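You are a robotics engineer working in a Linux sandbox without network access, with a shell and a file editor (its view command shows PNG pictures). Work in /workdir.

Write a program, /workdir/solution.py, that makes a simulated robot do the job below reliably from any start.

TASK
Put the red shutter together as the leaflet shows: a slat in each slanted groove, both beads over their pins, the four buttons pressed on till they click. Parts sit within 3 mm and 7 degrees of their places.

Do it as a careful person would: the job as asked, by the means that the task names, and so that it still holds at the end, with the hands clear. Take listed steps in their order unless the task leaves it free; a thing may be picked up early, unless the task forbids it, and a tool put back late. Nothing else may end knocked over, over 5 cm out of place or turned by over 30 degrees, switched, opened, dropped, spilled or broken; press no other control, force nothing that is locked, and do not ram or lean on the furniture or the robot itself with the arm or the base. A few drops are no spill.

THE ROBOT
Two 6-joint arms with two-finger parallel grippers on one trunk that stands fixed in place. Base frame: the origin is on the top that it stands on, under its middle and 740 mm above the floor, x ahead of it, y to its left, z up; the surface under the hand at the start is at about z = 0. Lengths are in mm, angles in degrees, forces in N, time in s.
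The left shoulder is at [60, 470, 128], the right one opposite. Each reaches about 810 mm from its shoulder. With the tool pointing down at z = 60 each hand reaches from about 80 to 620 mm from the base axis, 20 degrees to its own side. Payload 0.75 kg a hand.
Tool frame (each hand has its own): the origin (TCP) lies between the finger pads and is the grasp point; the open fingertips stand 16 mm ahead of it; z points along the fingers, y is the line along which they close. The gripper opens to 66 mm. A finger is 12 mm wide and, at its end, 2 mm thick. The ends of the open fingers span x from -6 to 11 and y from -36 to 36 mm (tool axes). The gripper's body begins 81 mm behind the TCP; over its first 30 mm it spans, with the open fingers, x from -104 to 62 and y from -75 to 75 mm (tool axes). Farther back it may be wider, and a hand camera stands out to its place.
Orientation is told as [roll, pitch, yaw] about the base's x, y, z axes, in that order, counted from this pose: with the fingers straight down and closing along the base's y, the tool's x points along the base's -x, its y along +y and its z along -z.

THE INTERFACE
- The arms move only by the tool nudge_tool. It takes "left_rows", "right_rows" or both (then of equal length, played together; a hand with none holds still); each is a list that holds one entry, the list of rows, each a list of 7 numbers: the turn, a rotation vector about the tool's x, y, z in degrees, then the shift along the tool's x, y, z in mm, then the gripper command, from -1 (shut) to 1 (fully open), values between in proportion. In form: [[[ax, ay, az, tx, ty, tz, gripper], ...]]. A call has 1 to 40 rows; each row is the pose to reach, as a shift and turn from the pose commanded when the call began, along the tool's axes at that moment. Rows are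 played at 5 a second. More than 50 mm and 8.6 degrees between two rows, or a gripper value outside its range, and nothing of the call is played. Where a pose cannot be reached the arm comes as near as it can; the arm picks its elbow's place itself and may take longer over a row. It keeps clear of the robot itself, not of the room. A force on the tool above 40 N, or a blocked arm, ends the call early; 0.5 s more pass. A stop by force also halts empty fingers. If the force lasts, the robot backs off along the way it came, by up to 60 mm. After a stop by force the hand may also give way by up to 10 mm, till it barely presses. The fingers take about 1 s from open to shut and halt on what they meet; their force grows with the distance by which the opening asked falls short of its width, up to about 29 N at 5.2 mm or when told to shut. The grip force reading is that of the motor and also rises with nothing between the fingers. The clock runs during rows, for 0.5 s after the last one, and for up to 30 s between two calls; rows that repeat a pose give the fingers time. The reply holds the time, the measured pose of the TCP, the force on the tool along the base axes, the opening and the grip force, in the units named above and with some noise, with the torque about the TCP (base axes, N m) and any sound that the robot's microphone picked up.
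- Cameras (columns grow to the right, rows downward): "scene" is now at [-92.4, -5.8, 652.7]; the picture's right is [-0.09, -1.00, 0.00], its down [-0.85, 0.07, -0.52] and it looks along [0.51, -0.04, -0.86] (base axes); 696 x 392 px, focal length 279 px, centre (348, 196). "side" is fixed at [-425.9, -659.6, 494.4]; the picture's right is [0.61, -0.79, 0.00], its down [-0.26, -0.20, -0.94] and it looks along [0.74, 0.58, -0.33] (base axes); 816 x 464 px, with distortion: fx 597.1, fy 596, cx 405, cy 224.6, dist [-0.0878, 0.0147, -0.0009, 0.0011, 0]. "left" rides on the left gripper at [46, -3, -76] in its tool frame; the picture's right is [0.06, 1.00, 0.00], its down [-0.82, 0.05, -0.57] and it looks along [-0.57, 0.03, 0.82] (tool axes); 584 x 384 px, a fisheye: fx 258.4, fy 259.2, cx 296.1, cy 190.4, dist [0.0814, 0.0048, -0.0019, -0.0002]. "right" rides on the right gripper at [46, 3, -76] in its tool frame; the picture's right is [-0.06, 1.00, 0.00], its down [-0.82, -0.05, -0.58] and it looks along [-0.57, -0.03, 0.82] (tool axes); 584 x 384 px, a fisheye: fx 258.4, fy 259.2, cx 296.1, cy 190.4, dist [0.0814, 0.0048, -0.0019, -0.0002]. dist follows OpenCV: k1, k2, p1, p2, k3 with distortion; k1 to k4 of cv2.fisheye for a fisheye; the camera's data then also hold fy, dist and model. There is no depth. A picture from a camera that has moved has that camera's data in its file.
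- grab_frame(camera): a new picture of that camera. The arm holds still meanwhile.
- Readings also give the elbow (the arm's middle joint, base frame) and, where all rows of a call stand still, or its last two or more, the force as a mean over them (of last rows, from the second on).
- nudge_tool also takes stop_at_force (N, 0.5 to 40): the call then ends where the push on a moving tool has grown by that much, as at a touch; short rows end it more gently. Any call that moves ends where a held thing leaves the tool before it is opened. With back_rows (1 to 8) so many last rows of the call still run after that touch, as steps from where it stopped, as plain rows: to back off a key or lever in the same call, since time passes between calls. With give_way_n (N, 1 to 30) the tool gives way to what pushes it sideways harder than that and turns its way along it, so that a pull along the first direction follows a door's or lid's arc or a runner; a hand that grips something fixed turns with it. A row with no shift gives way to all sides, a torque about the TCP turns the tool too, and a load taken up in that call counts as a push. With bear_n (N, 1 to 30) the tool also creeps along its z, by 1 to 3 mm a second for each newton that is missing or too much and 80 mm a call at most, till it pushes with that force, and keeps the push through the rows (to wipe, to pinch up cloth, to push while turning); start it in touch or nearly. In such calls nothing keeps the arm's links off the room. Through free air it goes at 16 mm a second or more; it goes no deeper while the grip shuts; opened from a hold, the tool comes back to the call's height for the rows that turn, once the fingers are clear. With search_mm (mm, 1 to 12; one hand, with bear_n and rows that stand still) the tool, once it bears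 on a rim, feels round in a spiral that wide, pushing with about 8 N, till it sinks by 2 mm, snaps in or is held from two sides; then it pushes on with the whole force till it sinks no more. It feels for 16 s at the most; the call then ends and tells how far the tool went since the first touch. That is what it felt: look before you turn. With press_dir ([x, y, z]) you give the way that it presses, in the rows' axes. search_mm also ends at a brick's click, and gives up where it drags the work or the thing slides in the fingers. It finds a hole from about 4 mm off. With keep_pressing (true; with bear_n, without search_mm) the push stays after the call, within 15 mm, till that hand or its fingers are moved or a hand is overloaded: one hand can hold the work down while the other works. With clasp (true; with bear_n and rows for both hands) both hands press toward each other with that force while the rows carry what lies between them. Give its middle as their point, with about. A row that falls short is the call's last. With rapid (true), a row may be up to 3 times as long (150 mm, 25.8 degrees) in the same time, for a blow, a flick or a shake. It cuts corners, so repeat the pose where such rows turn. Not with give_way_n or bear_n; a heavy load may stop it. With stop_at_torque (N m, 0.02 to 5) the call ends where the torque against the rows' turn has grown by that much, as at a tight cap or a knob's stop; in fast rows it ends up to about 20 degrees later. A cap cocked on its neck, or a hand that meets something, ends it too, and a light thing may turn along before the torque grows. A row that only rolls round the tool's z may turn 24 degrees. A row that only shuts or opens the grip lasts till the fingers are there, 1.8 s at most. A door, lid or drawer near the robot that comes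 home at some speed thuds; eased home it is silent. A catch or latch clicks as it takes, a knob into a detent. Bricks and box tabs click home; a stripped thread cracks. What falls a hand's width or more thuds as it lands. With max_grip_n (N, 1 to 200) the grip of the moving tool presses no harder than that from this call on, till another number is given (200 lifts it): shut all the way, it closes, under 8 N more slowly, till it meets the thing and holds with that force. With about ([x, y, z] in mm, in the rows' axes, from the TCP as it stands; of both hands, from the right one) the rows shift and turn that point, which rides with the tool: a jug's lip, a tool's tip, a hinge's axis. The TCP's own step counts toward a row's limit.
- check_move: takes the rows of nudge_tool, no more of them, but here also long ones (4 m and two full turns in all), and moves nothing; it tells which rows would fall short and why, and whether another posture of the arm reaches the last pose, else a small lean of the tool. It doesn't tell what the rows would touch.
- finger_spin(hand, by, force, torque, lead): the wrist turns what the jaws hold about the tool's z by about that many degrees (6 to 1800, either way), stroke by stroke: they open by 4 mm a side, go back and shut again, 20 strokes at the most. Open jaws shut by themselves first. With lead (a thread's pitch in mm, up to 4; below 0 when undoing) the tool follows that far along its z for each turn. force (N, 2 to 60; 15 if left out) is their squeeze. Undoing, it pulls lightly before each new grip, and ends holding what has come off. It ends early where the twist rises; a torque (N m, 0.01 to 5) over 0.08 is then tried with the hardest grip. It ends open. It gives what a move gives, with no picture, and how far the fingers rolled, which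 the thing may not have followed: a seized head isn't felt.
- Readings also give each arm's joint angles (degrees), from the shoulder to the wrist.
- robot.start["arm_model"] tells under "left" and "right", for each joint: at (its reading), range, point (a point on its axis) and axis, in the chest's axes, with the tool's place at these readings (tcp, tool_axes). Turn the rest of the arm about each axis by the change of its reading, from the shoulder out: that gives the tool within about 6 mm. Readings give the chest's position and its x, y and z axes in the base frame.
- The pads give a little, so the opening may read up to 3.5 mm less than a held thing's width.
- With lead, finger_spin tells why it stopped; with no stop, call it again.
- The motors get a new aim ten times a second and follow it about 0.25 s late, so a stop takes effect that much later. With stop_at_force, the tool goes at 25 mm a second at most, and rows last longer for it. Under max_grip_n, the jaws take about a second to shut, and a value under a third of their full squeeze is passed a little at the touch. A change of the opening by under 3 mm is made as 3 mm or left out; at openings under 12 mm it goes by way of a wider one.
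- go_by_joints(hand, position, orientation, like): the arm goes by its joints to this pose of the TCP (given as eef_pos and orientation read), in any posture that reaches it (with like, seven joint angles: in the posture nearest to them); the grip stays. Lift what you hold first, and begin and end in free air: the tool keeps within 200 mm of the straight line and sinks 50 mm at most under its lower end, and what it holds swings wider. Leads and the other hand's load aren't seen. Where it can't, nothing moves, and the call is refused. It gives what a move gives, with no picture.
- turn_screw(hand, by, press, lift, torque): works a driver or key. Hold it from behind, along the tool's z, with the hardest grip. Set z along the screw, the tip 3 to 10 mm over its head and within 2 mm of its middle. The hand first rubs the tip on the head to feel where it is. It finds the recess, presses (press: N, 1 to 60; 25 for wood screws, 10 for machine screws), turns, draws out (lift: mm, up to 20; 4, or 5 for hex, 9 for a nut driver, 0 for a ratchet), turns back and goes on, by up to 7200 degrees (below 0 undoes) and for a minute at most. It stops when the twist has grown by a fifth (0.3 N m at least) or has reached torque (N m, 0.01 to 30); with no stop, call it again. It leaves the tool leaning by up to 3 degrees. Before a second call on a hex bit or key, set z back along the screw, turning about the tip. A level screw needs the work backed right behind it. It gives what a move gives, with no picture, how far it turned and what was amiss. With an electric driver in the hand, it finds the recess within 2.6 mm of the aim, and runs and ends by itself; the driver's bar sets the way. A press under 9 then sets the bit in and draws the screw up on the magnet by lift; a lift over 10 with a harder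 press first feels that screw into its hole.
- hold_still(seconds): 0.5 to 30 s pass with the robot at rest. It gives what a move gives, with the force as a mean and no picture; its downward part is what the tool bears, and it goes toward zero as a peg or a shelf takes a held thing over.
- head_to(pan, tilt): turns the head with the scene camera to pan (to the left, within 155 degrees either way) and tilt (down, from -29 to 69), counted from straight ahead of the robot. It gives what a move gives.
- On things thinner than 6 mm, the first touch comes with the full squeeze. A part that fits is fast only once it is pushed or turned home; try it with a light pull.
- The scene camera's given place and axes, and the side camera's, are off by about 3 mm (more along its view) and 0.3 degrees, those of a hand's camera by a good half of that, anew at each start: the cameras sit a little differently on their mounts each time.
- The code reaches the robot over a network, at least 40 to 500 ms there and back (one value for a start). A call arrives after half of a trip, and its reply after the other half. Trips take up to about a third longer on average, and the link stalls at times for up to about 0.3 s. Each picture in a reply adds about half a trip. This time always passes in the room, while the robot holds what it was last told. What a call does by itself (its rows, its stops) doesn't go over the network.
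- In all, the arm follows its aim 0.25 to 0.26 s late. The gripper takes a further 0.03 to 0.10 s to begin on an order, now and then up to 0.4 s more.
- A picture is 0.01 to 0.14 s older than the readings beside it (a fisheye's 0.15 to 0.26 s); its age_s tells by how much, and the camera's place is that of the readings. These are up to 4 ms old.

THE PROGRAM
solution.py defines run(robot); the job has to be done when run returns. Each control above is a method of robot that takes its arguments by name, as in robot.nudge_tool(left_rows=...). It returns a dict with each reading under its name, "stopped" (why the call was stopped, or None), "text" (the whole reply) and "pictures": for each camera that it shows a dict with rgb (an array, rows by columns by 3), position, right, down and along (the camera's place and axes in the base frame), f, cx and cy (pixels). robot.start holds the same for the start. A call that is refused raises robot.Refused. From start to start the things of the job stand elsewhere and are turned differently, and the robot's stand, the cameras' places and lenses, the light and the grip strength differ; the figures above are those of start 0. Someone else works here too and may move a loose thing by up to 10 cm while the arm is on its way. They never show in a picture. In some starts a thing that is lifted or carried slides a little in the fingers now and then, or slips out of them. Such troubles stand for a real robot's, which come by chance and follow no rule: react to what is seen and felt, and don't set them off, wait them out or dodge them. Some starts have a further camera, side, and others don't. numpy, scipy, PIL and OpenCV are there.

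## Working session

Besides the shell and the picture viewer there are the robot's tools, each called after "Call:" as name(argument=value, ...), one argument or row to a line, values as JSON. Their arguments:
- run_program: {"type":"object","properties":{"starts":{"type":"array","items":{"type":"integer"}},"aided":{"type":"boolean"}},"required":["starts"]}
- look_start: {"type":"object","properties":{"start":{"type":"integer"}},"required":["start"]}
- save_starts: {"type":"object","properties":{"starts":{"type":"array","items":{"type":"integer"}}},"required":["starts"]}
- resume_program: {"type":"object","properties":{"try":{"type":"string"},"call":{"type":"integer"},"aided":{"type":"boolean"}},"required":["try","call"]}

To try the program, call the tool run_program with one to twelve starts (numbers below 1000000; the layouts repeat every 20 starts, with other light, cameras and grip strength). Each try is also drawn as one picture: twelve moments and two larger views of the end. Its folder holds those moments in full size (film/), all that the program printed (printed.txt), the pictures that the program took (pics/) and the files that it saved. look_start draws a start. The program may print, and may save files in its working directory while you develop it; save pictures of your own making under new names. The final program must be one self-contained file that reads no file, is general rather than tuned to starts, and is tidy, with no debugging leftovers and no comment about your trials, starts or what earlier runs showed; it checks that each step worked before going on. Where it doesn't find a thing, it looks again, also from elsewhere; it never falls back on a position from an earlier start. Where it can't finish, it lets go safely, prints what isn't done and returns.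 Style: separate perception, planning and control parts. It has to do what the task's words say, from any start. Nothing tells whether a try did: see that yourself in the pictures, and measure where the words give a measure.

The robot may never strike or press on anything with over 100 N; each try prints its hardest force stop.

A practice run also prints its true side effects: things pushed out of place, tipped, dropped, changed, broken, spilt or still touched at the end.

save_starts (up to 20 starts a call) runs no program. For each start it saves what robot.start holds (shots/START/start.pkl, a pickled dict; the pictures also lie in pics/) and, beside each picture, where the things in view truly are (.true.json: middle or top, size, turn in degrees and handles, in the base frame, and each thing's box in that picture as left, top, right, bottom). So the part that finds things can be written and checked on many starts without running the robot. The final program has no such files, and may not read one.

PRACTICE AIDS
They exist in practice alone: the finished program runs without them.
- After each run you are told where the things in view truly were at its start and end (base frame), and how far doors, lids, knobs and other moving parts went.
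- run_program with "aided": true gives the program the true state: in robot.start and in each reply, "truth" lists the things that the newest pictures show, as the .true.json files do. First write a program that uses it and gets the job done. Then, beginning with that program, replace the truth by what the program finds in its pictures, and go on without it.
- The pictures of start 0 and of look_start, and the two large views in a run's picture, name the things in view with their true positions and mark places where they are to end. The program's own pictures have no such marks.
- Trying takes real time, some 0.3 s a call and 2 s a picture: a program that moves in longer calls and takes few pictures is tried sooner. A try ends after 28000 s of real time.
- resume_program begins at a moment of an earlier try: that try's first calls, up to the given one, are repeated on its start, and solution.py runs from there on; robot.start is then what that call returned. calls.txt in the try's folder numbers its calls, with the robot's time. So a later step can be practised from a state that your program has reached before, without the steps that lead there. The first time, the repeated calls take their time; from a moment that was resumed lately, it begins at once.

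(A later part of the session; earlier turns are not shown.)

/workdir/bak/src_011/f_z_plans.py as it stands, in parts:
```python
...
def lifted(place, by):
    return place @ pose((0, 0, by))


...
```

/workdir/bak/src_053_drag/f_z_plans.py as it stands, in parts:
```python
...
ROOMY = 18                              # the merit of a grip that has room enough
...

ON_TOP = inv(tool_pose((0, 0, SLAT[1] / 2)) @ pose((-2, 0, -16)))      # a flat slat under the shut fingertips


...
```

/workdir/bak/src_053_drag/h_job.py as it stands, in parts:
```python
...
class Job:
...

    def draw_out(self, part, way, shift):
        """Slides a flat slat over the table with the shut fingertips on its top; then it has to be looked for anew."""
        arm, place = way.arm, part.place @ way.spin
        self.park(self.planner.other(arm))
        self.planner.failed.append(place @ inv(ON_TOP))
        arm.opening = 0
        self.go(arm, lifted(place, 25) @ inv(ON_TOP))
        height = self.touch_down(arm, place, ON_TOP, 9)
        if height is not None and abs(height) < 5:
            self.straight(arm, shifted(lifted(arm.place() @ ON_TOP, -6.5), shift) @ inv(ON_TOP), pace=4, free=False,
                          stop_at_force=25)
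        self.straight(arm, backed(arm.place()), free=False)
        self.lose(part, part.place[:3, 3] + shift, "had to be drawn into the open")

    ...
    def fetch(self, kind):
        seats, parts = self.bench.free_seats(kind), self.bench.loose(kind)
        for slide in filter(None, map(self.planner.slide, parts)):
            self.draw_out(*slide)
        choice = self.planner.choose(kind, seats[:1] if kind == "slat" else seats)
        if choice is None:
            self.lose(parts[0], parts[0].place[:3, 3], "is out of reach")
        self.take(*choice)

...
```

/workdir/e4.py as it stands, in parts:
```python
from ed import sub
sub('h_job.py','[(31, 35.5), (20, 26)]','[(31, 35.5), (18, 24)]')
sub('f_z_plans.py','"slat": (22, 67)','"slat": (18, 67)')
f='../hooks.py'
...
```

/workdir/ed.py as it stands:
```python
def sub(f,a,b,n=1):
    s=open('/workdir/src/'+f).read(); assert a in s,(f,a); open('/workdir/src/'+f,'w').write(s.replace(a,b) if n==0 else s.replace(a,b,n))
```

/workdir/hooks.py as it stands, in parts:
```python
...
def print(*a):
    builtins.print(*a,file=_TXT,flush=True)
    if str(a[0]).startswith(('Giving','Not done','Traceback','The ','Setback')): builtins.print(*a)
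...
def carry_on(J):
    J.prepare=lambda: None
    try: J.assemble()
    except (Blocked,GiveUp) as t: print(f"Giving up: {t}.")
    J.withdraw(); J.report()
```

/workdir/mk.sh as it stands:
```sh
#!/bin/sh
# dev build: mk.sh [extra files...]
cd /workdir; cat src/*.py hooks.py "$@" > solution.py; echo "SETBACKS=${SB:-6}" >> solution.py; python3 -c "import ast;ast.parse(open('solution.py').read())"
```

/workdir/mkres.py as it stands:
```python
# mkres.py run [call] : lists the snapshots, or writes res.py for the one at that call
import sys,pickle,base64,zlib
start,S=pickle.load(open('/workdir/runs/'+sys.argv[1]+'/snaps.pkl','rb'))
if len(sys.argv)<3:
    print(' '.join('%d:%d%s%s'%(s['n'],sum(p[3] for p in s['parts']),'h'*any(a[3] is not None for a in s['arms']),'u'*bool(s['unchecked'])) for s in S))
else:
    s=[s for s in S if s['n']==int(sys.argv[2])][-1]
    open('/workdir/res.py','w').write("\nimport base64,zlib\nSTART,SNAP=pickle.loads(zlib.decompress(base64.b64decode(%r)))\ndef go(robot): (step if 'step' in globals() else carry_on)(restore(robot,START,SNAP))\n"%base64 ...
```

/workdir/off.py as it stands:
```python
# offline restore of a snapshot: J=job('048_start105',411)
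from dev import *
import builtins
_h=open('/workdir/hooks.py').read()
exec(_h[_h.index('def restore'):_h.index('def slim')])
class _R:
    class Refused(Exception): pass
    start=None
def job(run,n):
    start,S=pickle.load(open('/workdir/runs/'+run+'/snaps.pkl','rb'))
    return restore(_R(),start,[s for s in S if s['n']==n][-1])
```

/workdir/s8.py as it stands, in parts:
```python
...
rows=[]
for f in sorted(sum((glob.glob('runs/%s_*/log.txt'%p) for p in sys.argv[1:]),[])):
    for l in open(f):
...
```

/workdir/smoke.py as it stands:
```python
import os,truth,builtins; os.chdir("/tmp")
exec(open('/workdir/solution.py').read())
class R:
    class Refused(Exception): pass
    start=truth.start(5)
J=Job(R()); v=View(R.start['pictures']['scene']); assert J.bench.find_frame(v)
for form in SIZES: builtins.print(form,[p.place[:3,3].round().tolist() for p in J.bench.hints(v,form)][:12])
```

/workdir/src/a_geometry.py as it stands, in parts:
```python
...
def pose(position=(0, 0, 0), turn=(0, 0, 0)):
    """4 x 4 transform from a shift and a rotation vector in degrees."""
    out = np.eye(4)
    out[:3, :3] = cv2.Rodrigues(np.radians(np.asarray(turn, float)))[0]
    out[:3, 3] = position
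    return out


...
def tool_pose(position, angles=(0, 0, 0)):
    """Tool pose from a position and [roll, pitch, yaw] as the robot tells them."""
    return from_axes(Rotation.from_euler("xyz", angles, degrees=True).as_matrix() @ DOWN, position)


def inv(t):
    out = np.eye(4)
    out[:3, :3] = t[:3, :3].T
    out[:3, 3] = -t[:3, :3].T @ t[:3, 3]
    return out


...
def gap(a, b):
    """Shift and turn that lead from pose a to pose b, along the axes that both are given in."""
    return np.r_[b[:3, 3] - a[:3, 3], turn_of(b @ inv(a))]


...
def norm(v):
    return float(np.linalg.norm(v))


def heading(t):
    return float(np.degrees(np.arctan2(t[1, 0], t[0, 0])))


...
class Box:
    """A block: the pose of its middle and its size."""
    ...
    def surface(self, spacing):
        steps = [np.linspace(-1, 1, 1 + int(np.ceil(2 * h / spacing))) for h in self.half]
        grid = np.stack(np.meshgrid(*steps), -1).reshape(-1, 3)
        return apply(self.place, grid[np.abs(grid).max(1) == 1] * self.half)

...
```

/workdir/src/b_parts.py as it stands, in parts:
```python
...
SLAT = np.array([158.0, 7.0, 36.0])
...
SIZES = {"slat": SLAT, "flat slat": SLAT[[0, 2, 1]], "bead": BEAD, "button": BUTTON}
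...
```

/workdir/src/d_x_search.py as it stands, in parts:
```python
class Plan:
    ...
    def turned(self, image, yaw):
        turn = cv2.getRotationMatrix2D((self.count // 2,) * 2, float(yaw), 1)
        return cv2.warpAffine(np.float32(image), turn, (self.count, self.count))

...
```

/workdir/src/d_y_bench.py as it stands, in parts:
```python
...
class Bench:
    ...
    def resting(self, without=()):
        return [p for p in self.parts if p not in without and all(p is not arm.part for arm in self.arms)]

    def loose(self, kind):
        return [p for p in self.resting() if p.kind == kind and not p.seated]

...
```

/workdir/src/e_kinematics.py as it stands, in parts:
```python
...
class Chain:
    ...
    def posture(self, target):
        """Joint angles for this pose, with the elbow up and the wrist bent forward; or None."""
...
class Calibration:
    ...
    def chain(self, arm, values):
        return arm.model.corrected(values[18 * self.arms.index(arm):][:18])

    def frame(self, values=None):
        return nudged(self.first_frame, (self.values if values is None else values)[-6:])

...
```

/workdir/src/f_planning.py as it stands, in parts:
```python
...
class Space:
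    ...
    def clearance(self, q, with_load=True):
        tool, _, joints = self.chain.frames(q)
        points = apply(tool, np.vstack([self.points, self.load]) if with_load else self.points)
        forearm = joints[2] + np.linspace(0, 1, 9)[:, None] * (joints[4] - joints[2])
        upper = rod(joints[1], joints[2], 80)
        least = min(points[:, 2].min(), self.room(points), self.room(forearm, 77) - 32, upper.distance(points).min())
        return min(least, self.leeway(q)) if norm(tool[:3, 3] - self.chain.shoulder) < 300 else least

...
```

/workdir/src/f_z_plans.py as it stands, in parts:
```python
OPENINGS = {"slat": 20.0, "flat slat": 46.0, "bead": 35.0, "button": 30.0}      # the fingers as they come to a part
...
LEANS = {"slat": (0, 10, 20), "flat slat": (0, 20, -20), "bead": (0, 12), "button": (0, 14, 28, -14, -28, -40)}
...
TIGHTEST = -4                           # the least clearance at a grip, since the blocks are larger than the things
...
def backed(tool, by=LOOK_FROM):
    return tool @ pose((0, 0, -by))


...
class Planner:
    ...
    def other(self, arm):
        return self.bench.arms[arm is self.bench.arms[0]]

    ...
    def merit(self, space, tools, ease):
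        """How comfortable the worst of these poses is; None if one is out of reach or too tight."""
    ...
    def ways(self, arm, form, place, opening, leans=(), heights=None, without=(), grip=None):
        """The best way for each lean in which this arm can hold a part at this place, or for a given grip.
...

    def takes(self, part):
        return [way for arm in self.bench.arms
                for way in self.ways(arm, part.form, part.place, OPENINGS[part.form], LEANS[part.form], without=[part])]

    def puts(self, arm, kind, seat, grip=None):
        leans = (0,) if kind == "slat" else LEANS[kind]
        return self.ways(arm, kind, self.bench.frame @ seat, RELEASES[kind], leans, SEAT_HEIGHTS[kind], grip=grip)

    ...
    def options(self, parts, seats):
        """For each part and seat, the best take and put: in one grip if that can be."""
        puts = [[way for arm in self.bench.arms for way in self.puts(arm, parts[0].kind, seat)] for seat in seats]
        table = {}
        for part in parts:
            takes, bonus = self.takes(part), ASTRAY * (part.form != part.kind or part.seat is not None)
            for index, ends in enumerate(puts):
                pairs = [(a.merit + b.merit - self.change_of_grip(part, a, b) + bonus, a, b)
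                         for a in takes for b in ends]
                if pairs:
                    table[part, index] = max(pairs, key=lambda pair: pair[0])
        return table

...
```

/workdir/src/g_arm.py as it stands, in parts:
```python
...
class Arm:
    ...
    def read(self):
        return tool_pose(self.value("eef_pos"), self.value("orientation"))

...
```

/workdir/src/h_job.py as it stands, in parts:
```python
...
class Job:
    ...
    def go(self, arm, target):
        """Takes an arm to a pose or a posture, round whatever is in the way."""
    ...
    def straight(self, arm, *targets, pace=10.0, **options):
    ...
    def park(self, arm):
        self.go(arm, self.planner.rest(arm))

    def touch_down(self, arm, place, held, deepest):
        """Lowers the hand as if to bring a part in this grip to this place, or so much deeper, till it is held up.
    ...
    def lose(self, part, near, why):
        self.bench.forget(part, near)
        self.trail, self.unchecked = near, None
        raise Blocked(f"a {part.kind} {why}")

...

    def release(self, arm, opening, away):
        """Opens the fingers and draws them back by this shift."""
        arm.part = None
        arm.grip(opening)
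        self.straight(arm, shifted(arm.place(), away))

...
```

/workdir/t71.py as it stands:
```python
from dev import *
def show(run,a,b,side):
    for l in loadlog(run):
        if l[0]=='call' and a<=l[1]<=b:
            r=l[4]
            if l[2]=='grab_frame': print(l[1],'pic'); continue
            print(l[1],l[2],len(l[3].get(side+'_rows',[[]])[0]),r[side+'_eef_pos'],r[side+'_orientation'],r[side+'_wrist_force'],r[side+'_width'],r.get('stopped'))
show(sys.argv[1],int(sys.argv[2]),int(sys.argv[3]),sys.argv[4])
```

```bash
cd /workdir; grep -B3 -A4 "left the tool" runs/0{24,30,45,48,51}_start*/log.txt | cut -c1-150 | sed 's/runs\///; s/\/log.txt//' | grep -v " p[0-9]* \(stage\|held\|seated\)\|last \|above" | head -150
```

```text
024_start21-c147 p45 TAKE slat [359. 278.  24.] -> [ 0. 56. 32.] left 0 t=348
024_start21:  [153] nudge_tool stopped in row 9 (left hand): the held thing left the tool; the commanded pose is now the measured one 
024_start21-Setback: a slat is not in the fingers.
024_start21-c156 p47 look slat [360. 279.   0.] lacking 0
024_start21-c156 p47 TAKE slat [355. 276.  24.] -> [ 0. 56. 32.] left 0 t=366
024_start21-c161 p48  PASS
--
024_start25-Setback: a slat is not where it was.
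024_start25-c55 p21 look slat [ 253. -386.    0.] lacking 0
024_start25-c55 p21 TAKE slat [ 273. -380.   24.] -> [   0. -108.   32.] right 0 t=165
024_start25:  [61] nudge_tool stopped in row 7 (right hand): the held thing left the tool; the commanded pose is now the measured one 
024_start25-Setback: a slat is not in the fingers.
024_start25-c64 p23 look slat [ 282. -309.    0.] lacking 1
024_start25-c68 p25 look slat [ 205. -330.   24.] lacking 1
024_start25-c70 p26 look slat [ 139. -341.   24.] lacking 1
--
024_start25-c243 p71  SET DOWN
024_start25-c248 p72 TAKE slat [ 460. -400.   18.] -> [  0. -10.  32.] right 0 t=628
024_start25:  [253] nudge_tool stopped in row 9 (right hand): the held thing left the tool; the commanded pose is now the measured one 
024_start25-Setback: a slat is not in the fingers.
024_start25-c256 p74 look slat [ 461. -402.    0.] lacking 2
024_start25-c260 p76 look slat [ 205. -330.   24.] lacking 2
024_start25-c262 p77 look slat [ 139. -341.   24.] lacking 2
--
024_start28-c96 p32 TAKE slat [ 459. -363.   24.] -> [  0. -10.  32.] right 0 t=236
024_start28:  [101] nudge_tool stopped in row 8 (right hand): the held thing left the tool; the commanded pose is now the measured one 
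024_start28-Setback: a slat is not in the fingers.
024_start28-c104 p34 look slat [ 458. -363.    0.] lacking 0
024_start28-c104 p34 TAKE slat [ 456. -364.   24.] -> [  0. -10.  32.] right 0 t=251
--
024_start33-c78 p28 TAKE slat [ 460. -358.   24.] -> [  0. -43.  32.] right 0 t=195
024_start33:  [83] nudge_tool stopped in row 8 (right hand): the held thing left the tool; the commanded pose is now the measured one 
024_start33-Setback: a slat is not in the fingers.
024_start33-c86 p30 look slat [ 461. -358.    0.] lacking 0
024_start33-c86 p30 TAKE slat [ 461. -358.   24.] -> [  0. -43.  32.] right 0 t=209
--
030_start40-c286 p77 TAKE bead [190.  45.  17.] -> [86.  0. 56.] left 0 t=604
030_start40:  [291] nudge_tool stopped in row 7 (left hand): the held thing left the tool; the commanded pose is now the measured one 
030_start40-Setback: a bead is not in the fingers.
030_start40-c294 p79 look bead [189.  44.   0.] lacking 0
030_start40-c294 p79 TAKE bead [188.  48.  17.] -> [86.  0. 56.] left 0 t=622
030_start40:  [299] nudge_tool stopped in row 6 (left hand): the held thing left the tool; the commanded pose is now the measured one 
030_start40-Setback: a bead is not in the fingers.
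030_start40-c302 p81 look bead [188.  48.   0.] lacking 0
030_start40-c302 p81 TAKE bead [240.  45.  17.] -> [86.  0. 56.] left 0 t=641
--
030_start46-c67 p24 TAKE slat [ 375. -361.   24.] -> [  0. -76.  32.] right 0 t=199
030_start46:  [72] nudge_tool stopped in row 9 (right hand): the held thing left the tool; the commanded pose is now the measured one 
030_start46-Setback: a slat is not in the fingers.
030_start46-c75 p26 look slat flat slat [ 373. -350.    0.] lacking 0
030_start46-c75 p26 TAKE slat [ 381. -433.   30.] -> [  0. -76.  32.] right 0 t=214
--
030_start46-c96 p32 TAKE slat [ 369. -358.   24.] -> [  0. -43.  32.] right 0 t=261
030_start46:  [103] nudge_tool stopped in row 8 (right hand): the held thing left the tool; the commanded pose is now the measured one 
030_start46-Setback: a slat is not in the fingers.
030_start46-c106 p35 look slat flat slat [ 372. -365.    0.] lacking 0
030_start46-c106 p35 TAKE slat [ 380. -404.   24.] -> [  0. -43.  32.] right 0 t=276
--
045_start76-c44 p17 look button [272. 456.   8.] lacking 1
045_start76-c47 p18 look button [ 464. -402.    8.] lacking 0
045_start76-c47 p18 TAKE slat [ 349. -338.   24.] -> [   0. -108.   32.] right 0 t=158
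045_start76:  [54] nudge_tool stopped in row 8 (right hand): the held thing left the tool; the commanded pose is now the measured one 
045_start76-Setback: a slat is not in the fingers.
045_start76-c57 p20 look slat flat slat [ 348. -338.    0.] lacking 0
045_start76-c57 p20 TAKE slat [ 351. -305.   24.] -> [   0. -108.   32.] right 0 t=179
--
045_start77-c173 p48 TAKE slat [487. 210.  24.] -> [ 0. 56. 32.] left 0 t=399
045_start77:  [180] nudge_tool stopped in row 8 (left hand): the held thing left the tool; the commanded pose is now the measured one 
045_start77-Setback: a slat is not in the fingers.
045_start77-c183 p50 look slat flat slat [486. 217.   0.] lacking 0
045_start77-c183 p50 TAKE slat [482. 238.  23.] -> [ 0. 56. 32.] left 0 t=419
045_start77-c189 p51  PASS
--
045_start83-c290 p77 TAKE bead [184. -95.  16.] -> [86.  0. 56.] right 0 t=651
045_start83:  [297] nudge_tool stopped in row 7 (right hand): the held thing left the tool; the commanded pose is now the measured one 
045_start83-Setback: a bead is not in the fingers.
045_start83-c300 p79 look bead [272. -68.   0.] lacking 0
045_start83-c300 p79 TAKE bead [ 170. -119.   16.] -> [86.  0. 56.] right 0 t=682
--
045_start86-c227 p62 TAKE slat [333. 322.  24.] -> [  0. 122.  32.] left 0 t=557
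045_start86:  [235] nudge_tool stopped in row 7 (left hand): the held thing left the tool; the commanded pose is now the measured one 
045_start86-Setback: a slat is not in the fingers.
045_start86-c238 p64 look slat flat slat [332. 319.   0.] lacking 0
045_start86-c238 p64 TAKE slat [338. 354.  24.] -> [  0. 122.  32.] left 0 t=577
045_start86-c245 p65  PASS
--
048_start100-c128 p40 TAKE slat [410. 407.  24.] -> [ 0. 23. 32.] left 0 t=300
048_start100:  [135] nudge_tool stopped in row 7 (left hand): the held thing left the tool; the commanded pose is now the measured one 
048_start100-Setback: a slat is not in the fingers.
048_start100-c138 p42 look slat flat slat [410. 407.   0.] lacking 0
048_start100-c138 p42 TAKE slat [417. 440.  24.] -> [ 0. 23. 32.] left 0 t=320
048_start100-c144 p43  PASS
--
048_start100-c315 p84 TAKE bead [191.  45.  17.] -> [86.  0. 56.] left 0 t=725
048_start100:  [321] nudge_tool stopped in row 9 (left hand): the held thing left the tool; the commanded pose is now the measured one 
048_start100-Setback: a bead is not in the fingers.
048_start100-c324 p86 look bead [192.  45.   0.] lacking 0
048_start100-c324 p86 TAKE bead [190.  54.  17.] -> [86.  0. 56.] left 0 t=748
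048_start100:  [331] nudge_tool stopped in row 1 (left hand): the held thing left the tool; the commanded pose is now the measured one 
048_start100-Setback: a bead is not in the fingers.
048_start100-c334 p88 look bead [191.  54.   0.] lacking 0
048_start100-c334 p88 TAKE bead [190.  60.  17.] -> [86.  0. 56.] left 0 t=776
--
048_start102-c300 p73 TAKE slat [327. 240.  19.] -> [  0. 156.  32.] left 0 t=696
048_start102:  [307] nudge_tool stopped in row 7 (left hand): the held thing left the tool; the commanded pose is now the measured one 
048_start102-Setback: a slat is not in the fingers.
048_start102-c310 p75 look slat flat slat [326. 240.   0.] lacking 0
048_start102-c310 p75 TAKE slat [329. 240.  24.] -> [  0. 156.  32.] left 0 t=731
--
048_start103-c289 p76 TAKE bead [183. -95.  16.] -> [86.  0. 56.] right 0 t=654
048_start103:  [295] nudge_tool stopped in row 6 (right hand): the held thing left the tool; the commanded pose is now the measured one 
048_start103-Setback: a bead is not in the fingers.
048_start103-c298 p78 look bead [183. -95.   0.] lacking 0
048_start103-c298 p78 TAKE bead [183. -96.  17.] -> [86.  0. 56.] right 0 t=676
--
048_start105-c254 p63 TAKE slat [236. 195.  24.] -> [  0. 122.  32.] left 0 t=576
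048_start105:  [261] nudge_tool stopped in row 9 (left hand): the held thing left the tool; the commanded pose is now the measured one 
048_start105-Setback: a slat is not in the fingers.
048_start105-c264 p65 look slat flat slat [237. 192.   0.] lacking 0
048_start105-c264 p65 TAKE slat [253. 260.  24.] -> [  0. 122.  32.] left 0 t=597
048_start105-c271 p66  PASS
--
048_start107-c293 p76 TAKE bead [153.   6.  16.] -> [86.  0. 56.] right 0 t=744
048_start107:  [300] nudge_tool stopped in row 7 (right hand): the held thing left the tool; the commanded pose is now the measured one 
048_start107-Setback: a bead is not in the fingers.
048_start107-c304 p78 look bead [152.   4.   0.] lacking 0
048_start107-c304 p78 TAKE bead [153.   4.  16.] -> [86.  0. 56.] right 0 t=774
--
048_start108-c267 p68 TAKE slat [311. 332.  23.] -> [  0. 156.  32.] left 0 t=579
048_start108:  [274] nudge_tool stopped in row 7 (left hand): the held thing left the tool; the commanded pose is now the measured one 
048_start108-Setback: a slat is not in the fingers.
048_start108-c277 p70 look slat flat slat [310. 332.   0.] lacking 0
048_start108-c277 p70 TAKE slat [310. 332.  24.] -> [  0. 156.  32.] left 0 t=598
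--
051_start112-c63 p22 TAKE slat [ 379. -386.   24.] -> [  0. -76.  32.] right 0 t=173
051_start112:  [69] nudge_tool stopped in row 9 (right hand): the held thing left the tool; the commanded pose is now the measured one 
051_start112-Setback: a slat is not in the fingers.
051_start112-c72 p24 look slat flat slat [ 379. -386.    0.] lacking 0
051_start112-c72 p24 TAKE slat [ 358. -359.   23.] -> [  0. -76.  32.] right 0 t=193
--
051_start112-c337 p84  SET DOWN
051_start112-   stand d 1.3 calls 2 F [-2.0, -6.0, 15.4]
051_start112-c343 p84 TAKE bead [100. -40.   4.] -> [86.  0. 56.] right 0 t=898
051_start112:  [349] nudge_tool stopped in row 9 (right hand): the held thing left the tool; the commanded pose is now the measured one 
051_start112-Setback: a bead is not in the fingers.
051_start112-c352 p86 look bead [102. -40.   0.] lacking 0
051_start112-c352 p86 TAKE bead [105. -48.  17.] -> [86.  0. 56.] right 0 t=922
--
051_start119-c97 p30 TAKE slat [ 248. -299.   24.] -> [  0. -43.  32.] right 0 t=225
051_start119:  [105] nudge_tool stopped in row 7 (right hand): the held thing left the tool; the commanded pose is now the measured one 
```

```bash
cd /workdir; cp -r src bak/src_outward; cp bak/src_053_drag/*.py src/; python3 - <<'E'
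from ed import sub
import re
s=open('src/f_z_plans.py').read()
a=s.index('    def takes(self, part'); b=s.index('    def puts(self')
s=s[:a]+'''    def takes(self, part, place=None):
        place = part.place if place is None else place
        return [way for arm in self.bench.arms
                for way in self.ways(arm, part.form, place, OPENINGS[part.form], LEANS[part.form], without=[part])]

    def shove(self, part):
        """For a slat that lies flat on the table with no room for the fingers: an arm, and the slat's poses before
        and after a push along its length that brings it into the open. Else None."""
        def comfort(place):
            return max((way.merit for way in self.takes(part, place)), default=-100)

        if part.form != "flat slat" or part.place[2, 3] > 6 or comfort(part.place) > ROOMY:
            return None
        best = (comfort(part.place), None)
        for arm, spin in itertools.product(self.bench.arms, (0, 180)):
            space, start = self.space(arm, 0, [part], alone=True), part.place @ turned((0, 0, spin))
            if any(norm(gap(start @ inv(FROM_BEHIND), other)) < 12 for other in self.failed):
                continue
            for length in range(0, 151, 15):
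                end = start @ pose(X * length)
                tool, room = end @ inv(FROM_BEHIND), space.room(Box(end, SIZES[part.form]).surface(6))
                if room < TIGHTEST / 2 or self.merit(space, [tool, backed(tool)], 6) is None:
                    break
                best = max(best, (comfort(end) - 5 - length / 15, (arm, start, end)), key=lambda option: option[0])
        return best[1]

'''+s[b:]
open('src/f_z_plans.py','w').write(s)
sub('f_z_plans.py', '''ON_TOP = inv(tool_pose((0, 0, SLAT[1] / 2)) @ pose((-2, 0, -16)))      # a flat slat under the shut fingertips
''', '''FROM_BEHIND = inv(tool_pose((-90, 0, -2), (0, 0, 90)) @ pose((-2, 0, -16)))     # a flat slat ahead of shut fingertips
''')
s=open('src/h_job.py').read()
a=s.index('    def draw_out('); b=s.index('    def release(')
s=s[:a]+'''    def push_out(self, part, arm, start, end):
        """Pushes a flat slat over the table with the shut fingertips; then it has to be looked for anew."""
        self.park(self.planner.other(arm))
        self.planner.failed.append(start @ inv(FROM_BEHIND))
        arm.opening = 0
        self.go(arm, lifted(start, 25) @ inv(FROM_BEHIND))
        height = self.touch_down(arm, start, FROM_BEHIND, 6)
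        if height is not None and height < 3:           # the fingertips are on the table
            self.straight(arm, *(lifted(place, height + 2) @ inv(FROM_BEHIND) for place in (start, end)),
                          pace=4, free=False, stop_at_force=25)
        self.straight(arm, backed(arm.place()), free=False)
        self.lose(part, end[:3, 3], "had to be pushed into the open")

'''+s[b:]
open('src/h_job.py','w').write(s)
sub('h_job.py','''        for slide in filter(None, map(self.planner.slide, parts)):
            self.draw_out(*slide)
''','''        for part in parts:
            shove = self.planner.shove(part)
            if shove:
                self.push_out(part, *shove)
''')
E
echo "wrap(Job,'push_out',lambda J,part,arm,a,b: print(pn(J.link),'SHOVE',a[:3,3].round(),arm.side,b[:3,3].round()))" > /tmp/h; grep -n "^wrap" hooks.py | tail -3
cat > t77.py <<'E'
from off import *
import time
for n in (232,374):
    J=job('051_start120',n); B=J.bench; P=J.planner
    part=[p for p in B.loose('slat') if p.form=='flat slat'][0]; t=time.time(); s=P.shove(part)
    print(n,[(w.lean,round(w.merit)) for w in P.takes(part)],s and (s[0].side,s[1][:3,3].round(),s[2][:3,3].round(),[(w.lean,round(w.merit)) for w in P.takes(part,s[2])]),'%.1fs'%(time.time()-t))
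    arm=B.arms[0]
    for spin in (0,180):
        sp=P.space(arm,0,[part],alone=True); st=part.place@turned((0,0,spin))
        for L in range(0,151,15):
            e=st@pose(X*L); tool=e@inv(FROM_BEHIND); q=arm.chain.posture(tool)
            print(spin,L,round(sp.room(Box(e,SIZES[part.form]).surface(6)),1),None if q is None else round(sp.clearance(q),1),[(w.lean,round(w.merit)) for w in P.takes(part,e)])
E
python3 t77.py
```

```text
88:wrap(Calibration,'learn_grip',lambda C,arm,seen: SIGHT.append((arm.side,seen)))
89:wrap(Calibration,'learn_frame',lambda C,arm,joints,fit: SIGHT.append((arm.side,joints,fit.seen,fit.covariance)))
98:wrap(Job,'advance',snapshot)
232 [(20, 0)] None 0.2s
0 0 2.2 1.5 [(20, 0)]
0 15 -2.0 1.5 []
0 30 -2.0 1.5 []
0 45 -2.2 1.5 []
0 60 -5.6 1.5 []
0 75 -5.6 1.5 [(20, -37)]
0 90 -5.6 1.5 []
0 105 -5.6 1.5 []
0 120 -5.6 1.4 [(20, 11), (0, -36)]
0 135 -5.6 1.4 [(0, 16), (20, 11), (-20, -25)]
0 150 -5.6 1.4 [(0, 16), (-20, -25), (20, -27)]
180 0 2.2 1.4 [(20, 0)]
180 15 6.1 1.4 []
180 30 2.7 1.4 [(20, -14), (0, -17)]
180 45 -6.4 1.4 [(20, 9), (-20, -18), (0, -20)]
180 60 -7.0 1.4 [(0, -16), (-20, -37)]
180 75 -6.5 1.5 [(0, -28), (-20, -33)]
180 90 -7.0 1.5 [(0, -8), (-20, -38), (20, -40)]
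180 105 -6.9 1.5 [(20, 5), (0, -11), (-20, -21)]
180 120 -7.0 1.5 [(0, 19), (20, 13), (-20, 2)]
180 135 -6.9 1.5 [(0, 19), (-20, 15), (20, 13)]
180 150 -6.7 1.5 [(0, 19), (-20, 15), (20, 12)]
374 [(20, 3)] None 0.2s
0 0 2.6 1.5 [(20, 3)]
0 15 -1.9 1.5 []
0 30 -2.0 1.5 []
0 45 -2.3 1.5 []
0 60 -5.5 1.5 []
0 75 -5.5 1.5 [(20, -37)]
0 90 -5.6 1.5 []
0 105 -5.5 1.5 []
0 120 -5.6 1.4 [(20, 11), (0, -35)]
0 135 -5.5 1.4 [(0, 16), (20, 11), (-20, -24)]
0 150 -5.6 1.4 [(0, 16), (-20, -23), (20, -28)]
180 0 2.6 1.4 [(20, 3)]
180 15 6.3 1.4 [(0, -32)]
180 30 2.7 1.4 [(20, -18), (0, -21)]
180 45 -6.3 1.4 [(20, 6), (-20, -22), (0, -24)]
180 60 -7.0 1.4 [(0, -15), (-20, -36)]
180 75 -6.6 1.4 [(0, -28), (-20, -33)]
180 90 -7.0 1.5 [(0, -12), (-20, -38), (20, -39)]
180 105 -6.9 1.5 [(20, 6), (0, -15), (-20, -25)]
180 120 -7.0 1.5 [(0, 19), (20, 13), (-20, 3)]
180 135 -7.0 1.5 [(0, 19), (-20, 15), (20, 13)]
180 150 -6.7 1.5 [(0, 19), (-20, 15), (20, 13)]
```

```bash
cd /workdir; cat > t78.py <<'E'
from off import *
J=job('051_start120',232); B=J.bench; P=J.planner
for p in B.resting(): 
    if not p.seated: print(p.form,p.place[:3,3].round(),round(heading(p.place),1))
print(B.frame[:3,3])
E
python3 t78.py; ls runs/053_start120/pics | head
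```

```text
slat [396. 340.  23.] -12.3
slat [402. 373.  24.] -12.3
slat [417. 439.  23.] -12.2
bead [191.  45.  17.] -89.9
bead [240.  45.  17.] -89.9
button [135.  20.   8.] -0.0
button [ 81. -57.   8.] -0.0
button [185. 249.   8.] 0.2
button [ 137. -335.    8.] 0.0
flat slat [307. 256.   3.] 5.7
[386.58  23.57   0.12]
276_left.json
276_left.png
283_left.json
283_left.png
291_left.json
291_left.png
293_left.json
293_left.png
300_right.json
300_right.png
```

```bash
cd /workdir; python3 - <<'E'
from ed import sub
sub('f_z_plans.py', '''        best = (comfort(part.place), None)
''', '''        best, lane = (comfort(part.place), None), self.space(self.bench.arms[0], 0, [part, *self.bench.loose("button")])
''')
sub('f_z_plans.py', "space.room(Box(end, SIZES[part.form]).surface(6))", "lane.room(Box(end, SIZES[part.form]).surface(6))")
sub('f_z_plans.py', "after a push along its length that brings it into the open. Else None.", "after a push along its length that brings it into the open, if need be past a loose button. Else None.")
E
sed -i "/^wrap(Job,'advance',snapshot)/i wrap(Job,'push_out',lambda J,part,arm,a,b: print(pn(J.link),'SHOVE',a[:3,3].round(),arm.side,b[:3,3].round()))" hooks.py; python3 t77.py | grep "^[23]"; sed -n '/^def wrap/,/^$/p' hooks.py; cat > exp21.py <<'E'
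def step(J):
    global STEPS
    STEPS=8; carry_on(J)
E
python3 mkres.py 051_start120 232; SB=14 ./mk.sh res.py exp21.py; python3 smoke.py | tail -3
```

```text
232 [(20, 0)] ('left', array([307., 256.,   3.]), array([187., 244.,   3.]), [(0, 19), (20, 13), (-20, 2)]) 0.6s
374 [(20, 3)] ('left', array([307., 255.,   3.]), array([187., 244.,   4.]), [(0, 19), (20, 13), (-20, 3)]) 0.6s
def wrap(cls,name,before=None,after=None):
    f=getattr(cls,name)
    def g(self,*a,**k):
        s=before(self,*a,**k) if before else None
        r=f(self,*a,**k)
        if after: after(self,r,s,*a,**k)
        return r
    setattr(cls,name,g)
def pn(link): return 'c%d p%d'%(getattr(link,'n',0),getattr(link,'p',-1))
wrap(Job,'take',lambda J,part,seat,way: print(pn(J.link),'TAKE',part.form,part.place[:3,3].round(),'->',seat[:3,3].round(),way.arm.side,way.lean,'t=%.0f'%J.link.reading['clock']))
wrap(Job,'look_for',lambda J,*a: fits(),lambda J,r,s,forms,point,*a: print(pn(J.link),'look',*forms,point.round(),'lacking',J.bench.lacking(forms[0].split()[-1])))
wrap(Job,'pass_slat',lambda J,g: print(pn(J.link),' PASS'))
wrap(Job,'set_down',lambda J,*a: print(pn(J.link),' SET DOWN'))
def _a(J,r,s,arm,place,fitting):
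    LAST['place']=place=lifted(place,-fitting.above); print('   above',six(inv(place)@arm.place()@arm.held),arm.side)
wrap(Job,'line_up',None,_a)
def _a(J,r,s,arm,seat):
    place=LAST.pop('place'); note('lower',arm.part.kind,arm.side,r)
    print('   last',six(inv(place)@arm.place()@arm.held),'F',arm.value('wrist_force')) if r else print('   MISS')
wrap(Job,'insert',lambda *a: LAST.pop('place',0),_a)
def _a(J,r,s,arm,place): print('   stand d',gap(s[0],arm.held)[2].round(1),'calls',J.link.n-s[1],'F',arm.value('wrist_force'))
wrap(Job,'stand',lambda J,arm,*a: (arm.held,J.link.n),_a)
def _b(B,arm,view,*a): fits(); return arm.held
def _a(B,r,s,arm,view,*a):
    d=gap(s,arm.held).round(1)
    if 'place' in LAST: print('   p%d stage'%view.n,six(inv(LAST['place'])@arm.place()@arm.held),'F',arm.value('wrist_force'),'d',d,fits(),'' if r else 'NOFIT')
    else: print('   p%d held d'%view.n,d,fits(),'' if r else 'NOFIT')
wrap(Bench,'see_held',_b,_a)
wrap(Bench,'see_frame',lambda *a: fits(),lambda B,r,s,arm,view: print('   p%d NOFRAME'%view.n,fits()) if r is B.frame and B.free_seats('bead') else None)
wrap(Bench,'see_seated',lambda *a: fits(),lambda B,r,s,arm,view,part: print('   p%d seated'%view.n,None if r is None else round(max(apply(r,X*e*SIZES[part.kind]/2)[2] for e in(1,-1)),1),fits(),'' if r is None or norm(r[:3,3])<4 else six(r)))
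_off=Bench.see_offered
def see_offered(view,place,giver):
    fits(); r=_off(view,place,giver); print('   p%d offered'%view.n,'NOFIT' if r is None else six(inv(place)@r),fits()); return r
Bench.see_offered=staticmethod(see_offered)
def _b(A,*a): return six(inv(LAST['place'])@A.place()@A.held)[:3] if A.part and 'place' in LAST else None
def _a(A,r,s,point,force): print('   push',round(norm(force),1),A.value('eef_pos'),A.value('wrist_force')) if s is None else print('   coax',s,'->',_b(A),A.value('wrist_force'))
wrap(Arm,'push',_b,_a)
def dump(): pickle.dump(LOG,open('log.pkl','wb'))
_run=run
def run(robot):
    t=time.time(); c=time.process_time()
    try: (go if 'go' in globals() else _run)(robot)
    except Exception: print(traceback.format_exc()[-1200:])
    finally: dump(); print('END real %.0f cpu %.0f'%(time.time()-t,time.process_time()-c))

flat slat [[3.0, 555.0, 46.0], [-23.0, 552.0, 24.0], [-41.0, -553.0, 24.0], [4.0, -557.0, 46.0], [-26.0, 568.0, 4.0], [-26.0, -568.0, 4.0], [251.0, 196.0, 4.0], [286.0, -401.0, 4.0], [277.0, -387.0, 24.0], [264.0, -373.0, 46.0], [241.0, 189.0, 24.0], [231.0, 183.0, 46.0]]
bead [[139.0, -102.0, 16.0], [97.0, -105.0, 16.0]]
button [[120.0, 272.0, 8.0], [122.0, -372.0, 8.0], [-36.0, -98.0, 8.0], [96.0, 158.0, 8.0], [254.0, -324.0, 8.0], [360.0, 322.0, 8.0], [-60.0, 232.0, 8.0], [620.0, 460.0, 8.0], [222.0, -516.0, 8.0], [120.0, -286.0, 8.0], [146.0, -292.0, 8.0], [100.0, 82.0, 8.0]]
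```

Call:
resume_program(
  try="051_start120",
  call=232,
)

```text
start 120: the program ran to its end; ended at 1067 s after 50 calls; force stops 0; side effects: none; picture: runs/054_start120/film.png
truly, at the start (base frame, mm): shutter slat middle [424.0, 436.0, 24.0], turned -90.0 degrees; shutter slat middle [417.0, 403.0, 24.0], turned -90.0 degrees; shutter slat middle [409.0, 370.0, 24.0], turned -90.0 degrees; shutter slat middle [402.0, 337.0, 24.0], turned -90.0 degrees; shutter slat middle [394.0, 303.0, 24.0], turned -90.0 degrees; shutter slat middle [385.0, -241.0, 24.0], turned -90.0 degrees; shutter slat middle [397.0, -273.0, 24.0], turned -90.0 degrees; shutter slat middle [409.0, -304.0, 24.0], turned -90.0 degrees; shutter slat middle [421.0, -336.0, 24.0], turned -90.0 degrees; cover bead middle [194.0, 43.0, 17.0], turned -90.0 degrees; cover bead middle [243.0, 43.0, 17.0], turned -90.0 degrees; wooden button middle [138.0, 19.0, 8.0], turned -72.0 degrees; wooden button middle [197.0, 277.0, 8.0], turned 110.0 degrees; wooden button middle [83.0, -58.0, 8.0], turned -146.0 degrees; wooden button middle [138.0, -336.0, 8.0], turned -172.0 degrees; red shutter frame middle [390.0, 20.0, 40.0], turned -90.0 degrees
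truly, at the end (base frame, mm): shutter slat middle [424.0, 436.0, 24.0], turned -104.0 degrees; shutter slat middle [390.0, 44.0, 32.0], turned -90.0 degrees; shutter slat middle [409.0, 370.0, 24.0], turned -103.0 degrees; shutter slat middle [402.0, 336.0, 24.0], turned -109.0 degrees; shutter slat middle [390.0, 77.0, 32.0], turned 90.0 degrees; shutter slat middle [389.0, 11.0, 32.0], turned 90.0 degrees; shutter slat middle [390.0, -22.0, 32.0], turned 90.0 degrees; shutter slat middle [390.0, -55.0, 32.0], turned 90.0 degrees; shutter slat middle [390.0, -88.0, 32.0], turned 90.0 degrees; cover bead middle [189.0, 42.0, 17.0], turned -87.0 degrees; cover bead middle [243.0, 43.0, 17.0], turned -90.0 degrees; wooden button middle [138.0, 19.0, 8.0], turned -72.0 degrees; wooden button middle [197.0, 277.0, 8.0], turned 110.0 degrees; wooden button middle [83.0, -58.0, 8.0], turned -146.0 degrees; wooden button middle [138.0, -336.0, 8.0], turned -172.0 degrees; slat comb middle [409.0, 370.0, 9.0], turned -103.0 degrees
Setback: a slat had to be pushed into the open.
Setback: a slat had to be pushed into the open.
Giving up: too much went wrong.
Not done: 3 of 9 slats are not in place.
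Not done: 2 of 2 beads are not in place.
Not done: 4 of 4 buttons are not in place.
```

```bash
cd /workdir; cat runs/054_start120/log.txt | head -60; python3 t71.py 054_start120 0 24 left
```

```text
c0 p-1 SHOVE [307. 256.   3.] left [187. 244.   3.]
Setback: a slat had to be pushed into the open.
c8 p0 look slat flat slat [187. 244.   0.] lacking 0
c8 p0 SHOVE [201. 240.   3.] left [186. 239.   3.]
Setback: a slat had to be pushed into the open.
c17 p1 look slat flat slat [186. 239.   0.] lacking 0
c17 p1 TAKE flat slat [198. 240.   3.] -> [ 0. 56. 32.] left 20 t=969
c25 p2  PASS
   p3 offered [ 0.8  1.8 -0.9 -0.   0.7 -2.2] 55/0.67/0.00 79/0.85/0.89 77/0.84/0.88
   p4 held d [ 2.1 -0.  -1.8 -0.  -0.3 -0.1] 77/0.90/0.91 
   stand d 0.8 calls 2 F [-6.8, -10.3, 7.1]
   p5 held d [ 0.   0.   0.2 -0.   0.3 -0. ] 73/0.89/0.90 74/0.90/0.91 75/0.90/0.90 
   above [-0.3 -0.3 46.7  0.1  0.1 -0.3] right
   p6 stage [-0.4 -0.2 29.3 -0.   0.   0.1] F [-4.9, -8.6, 0.5] d [ 0.  0. -0. -0. -0. -0.] 80/0.94/0.94 
   p7 stage [-0.2 -0.2 17.3  0.1  0.1  0.1] F [-5.8, -7.6, 1.1] d [-0.   0.1 -0.  -0.  -0.  -0.2] 73/0.91 
   last [-0.2 -0.2 17.3  0.1  0.1  0.1] F [-5.8, -7.6, 1.1]
   p8 seated -1.2 332/0.94 65/0.98 
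Giving up: too much went wrong.
Not done: 3 of 9 slats are not in place.
Not done: 2 of 2 beads are not in place.
Not done: 4 of 4 buttons are not in place.
END real 137 cpu 34
1 nudge_tool 17 [402.6, 253.3, 40.9] [2.0, -0.5, -84.9] [-4.0, 2.5, 1.0] 0.0 None
2 nudge_tool 11 [403.3, 254.7, 17.4] [2.2, -0.4, -85.0] [0.3, -0.8, 3.7] 0.0 None
3 nudge_tool 6 [403.2, 254.7, 15.6] [2.0, -0.5, -85.0] [-4.1, 2.2, 9.0] 0.0 None
4 nudge_tool 6 [403.2, 254.7, 15.5] [2.1, -0.4, -85.0] [-6.5, 4.1, 16.8] 0.0 None
5 nudge_tool 35 [285.1, 241.0, 19.0] [1.9, -0.8, -84.9] [5.5, -4.5, -1.4] 0.0 None
6 nudge_tool 9 [286.1, 243.2, 69.2] [2.0, -0.7, -84.9] [1.4, 0.1, -3.9] 0.0 None
7 nudge_tool 17 [159.6, 234.0, 190.2] [-1.1, -1.5, -0.5] [0.9, -1.8, -3.3] 65.9 None
8 pic
9 nudge_tool 17 [297.1, 238.5, 41.3] [1.9, -0.6, -84.1] [-4.6, 4.0, 0.4] 0.0 None
10 nudge_tool 10 [297.5, 237.9, 20.2] [1.9, -1.1, -84.2] [1.1, -0.2, 2.5] 0.0 None
11 nudge_tool 5 [297.2, 238.1, 18.1] [1.9, -1.1, -84.2] [0.2, -0.3, 2.6] 0.0 None
12 nudge_tool 5 [296.8, 238.9, 15.9] [1.9, -1.1, -84.2] [1.8, -1.3, 6.0] 0.0 None
13 nudge_tool 5 [296.9, 238.9, 15.8] [1.9, -1.1, -84.2] [-1.1, 1.2, 13.6] 0.0 None
14 nudge_tool 9 [282.4, 238.2, 18.1] [1.9, -1.0, -84.2] [5.2, -4.1, -1.3] 0.0 None
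15 nudge_tool 9 [283.0, 239.0, 68.8] [2.0, -0.9, -84.3] [1.8, -0.3, -5.7] 0.0 None
16 nudge_tool 17 [158.3, 228.9, 191.6] [-1.1, -1.4, -0.3] [1.6, -0.7, -5.0] 65.9 None
17 pic
18 nudge_tool 8 [142.1, 220.3, 66.3] [-2.0, -20.3, 6.2] [0.0, 0.9, 3.4] 46.0 None
19 pic
20 nudge_tool 7 [150.3, 220.5, 42.8] [-2.2, -20.2, 6.1] [-0.4, -0.2, 3.4] 46.0 None
21 nudge_tool 10 [158.7, 222.6, 22.4] [-1.9, -20.1, 6.0] [-0.5, -1.4, 3.4] 46.0 None
22 nudge_tool 5 [158.0, 222.4, 19.7] [-1.8, -20.1, 6.2] [0.1, 0.1, 2.9] 46.0 None
23 nudge_tool 5 [158.0, 222.0, 18.2] [-1.9, -20.1, 6.0] [-0.4, -0.9, 3.6] 46.0 None
24 nudge_tool 2 [158.0, 221.8, 18.0] [-1.9, -20.0, 5.8] [-1.0, 2.9, 3.5] 34.7 None
```

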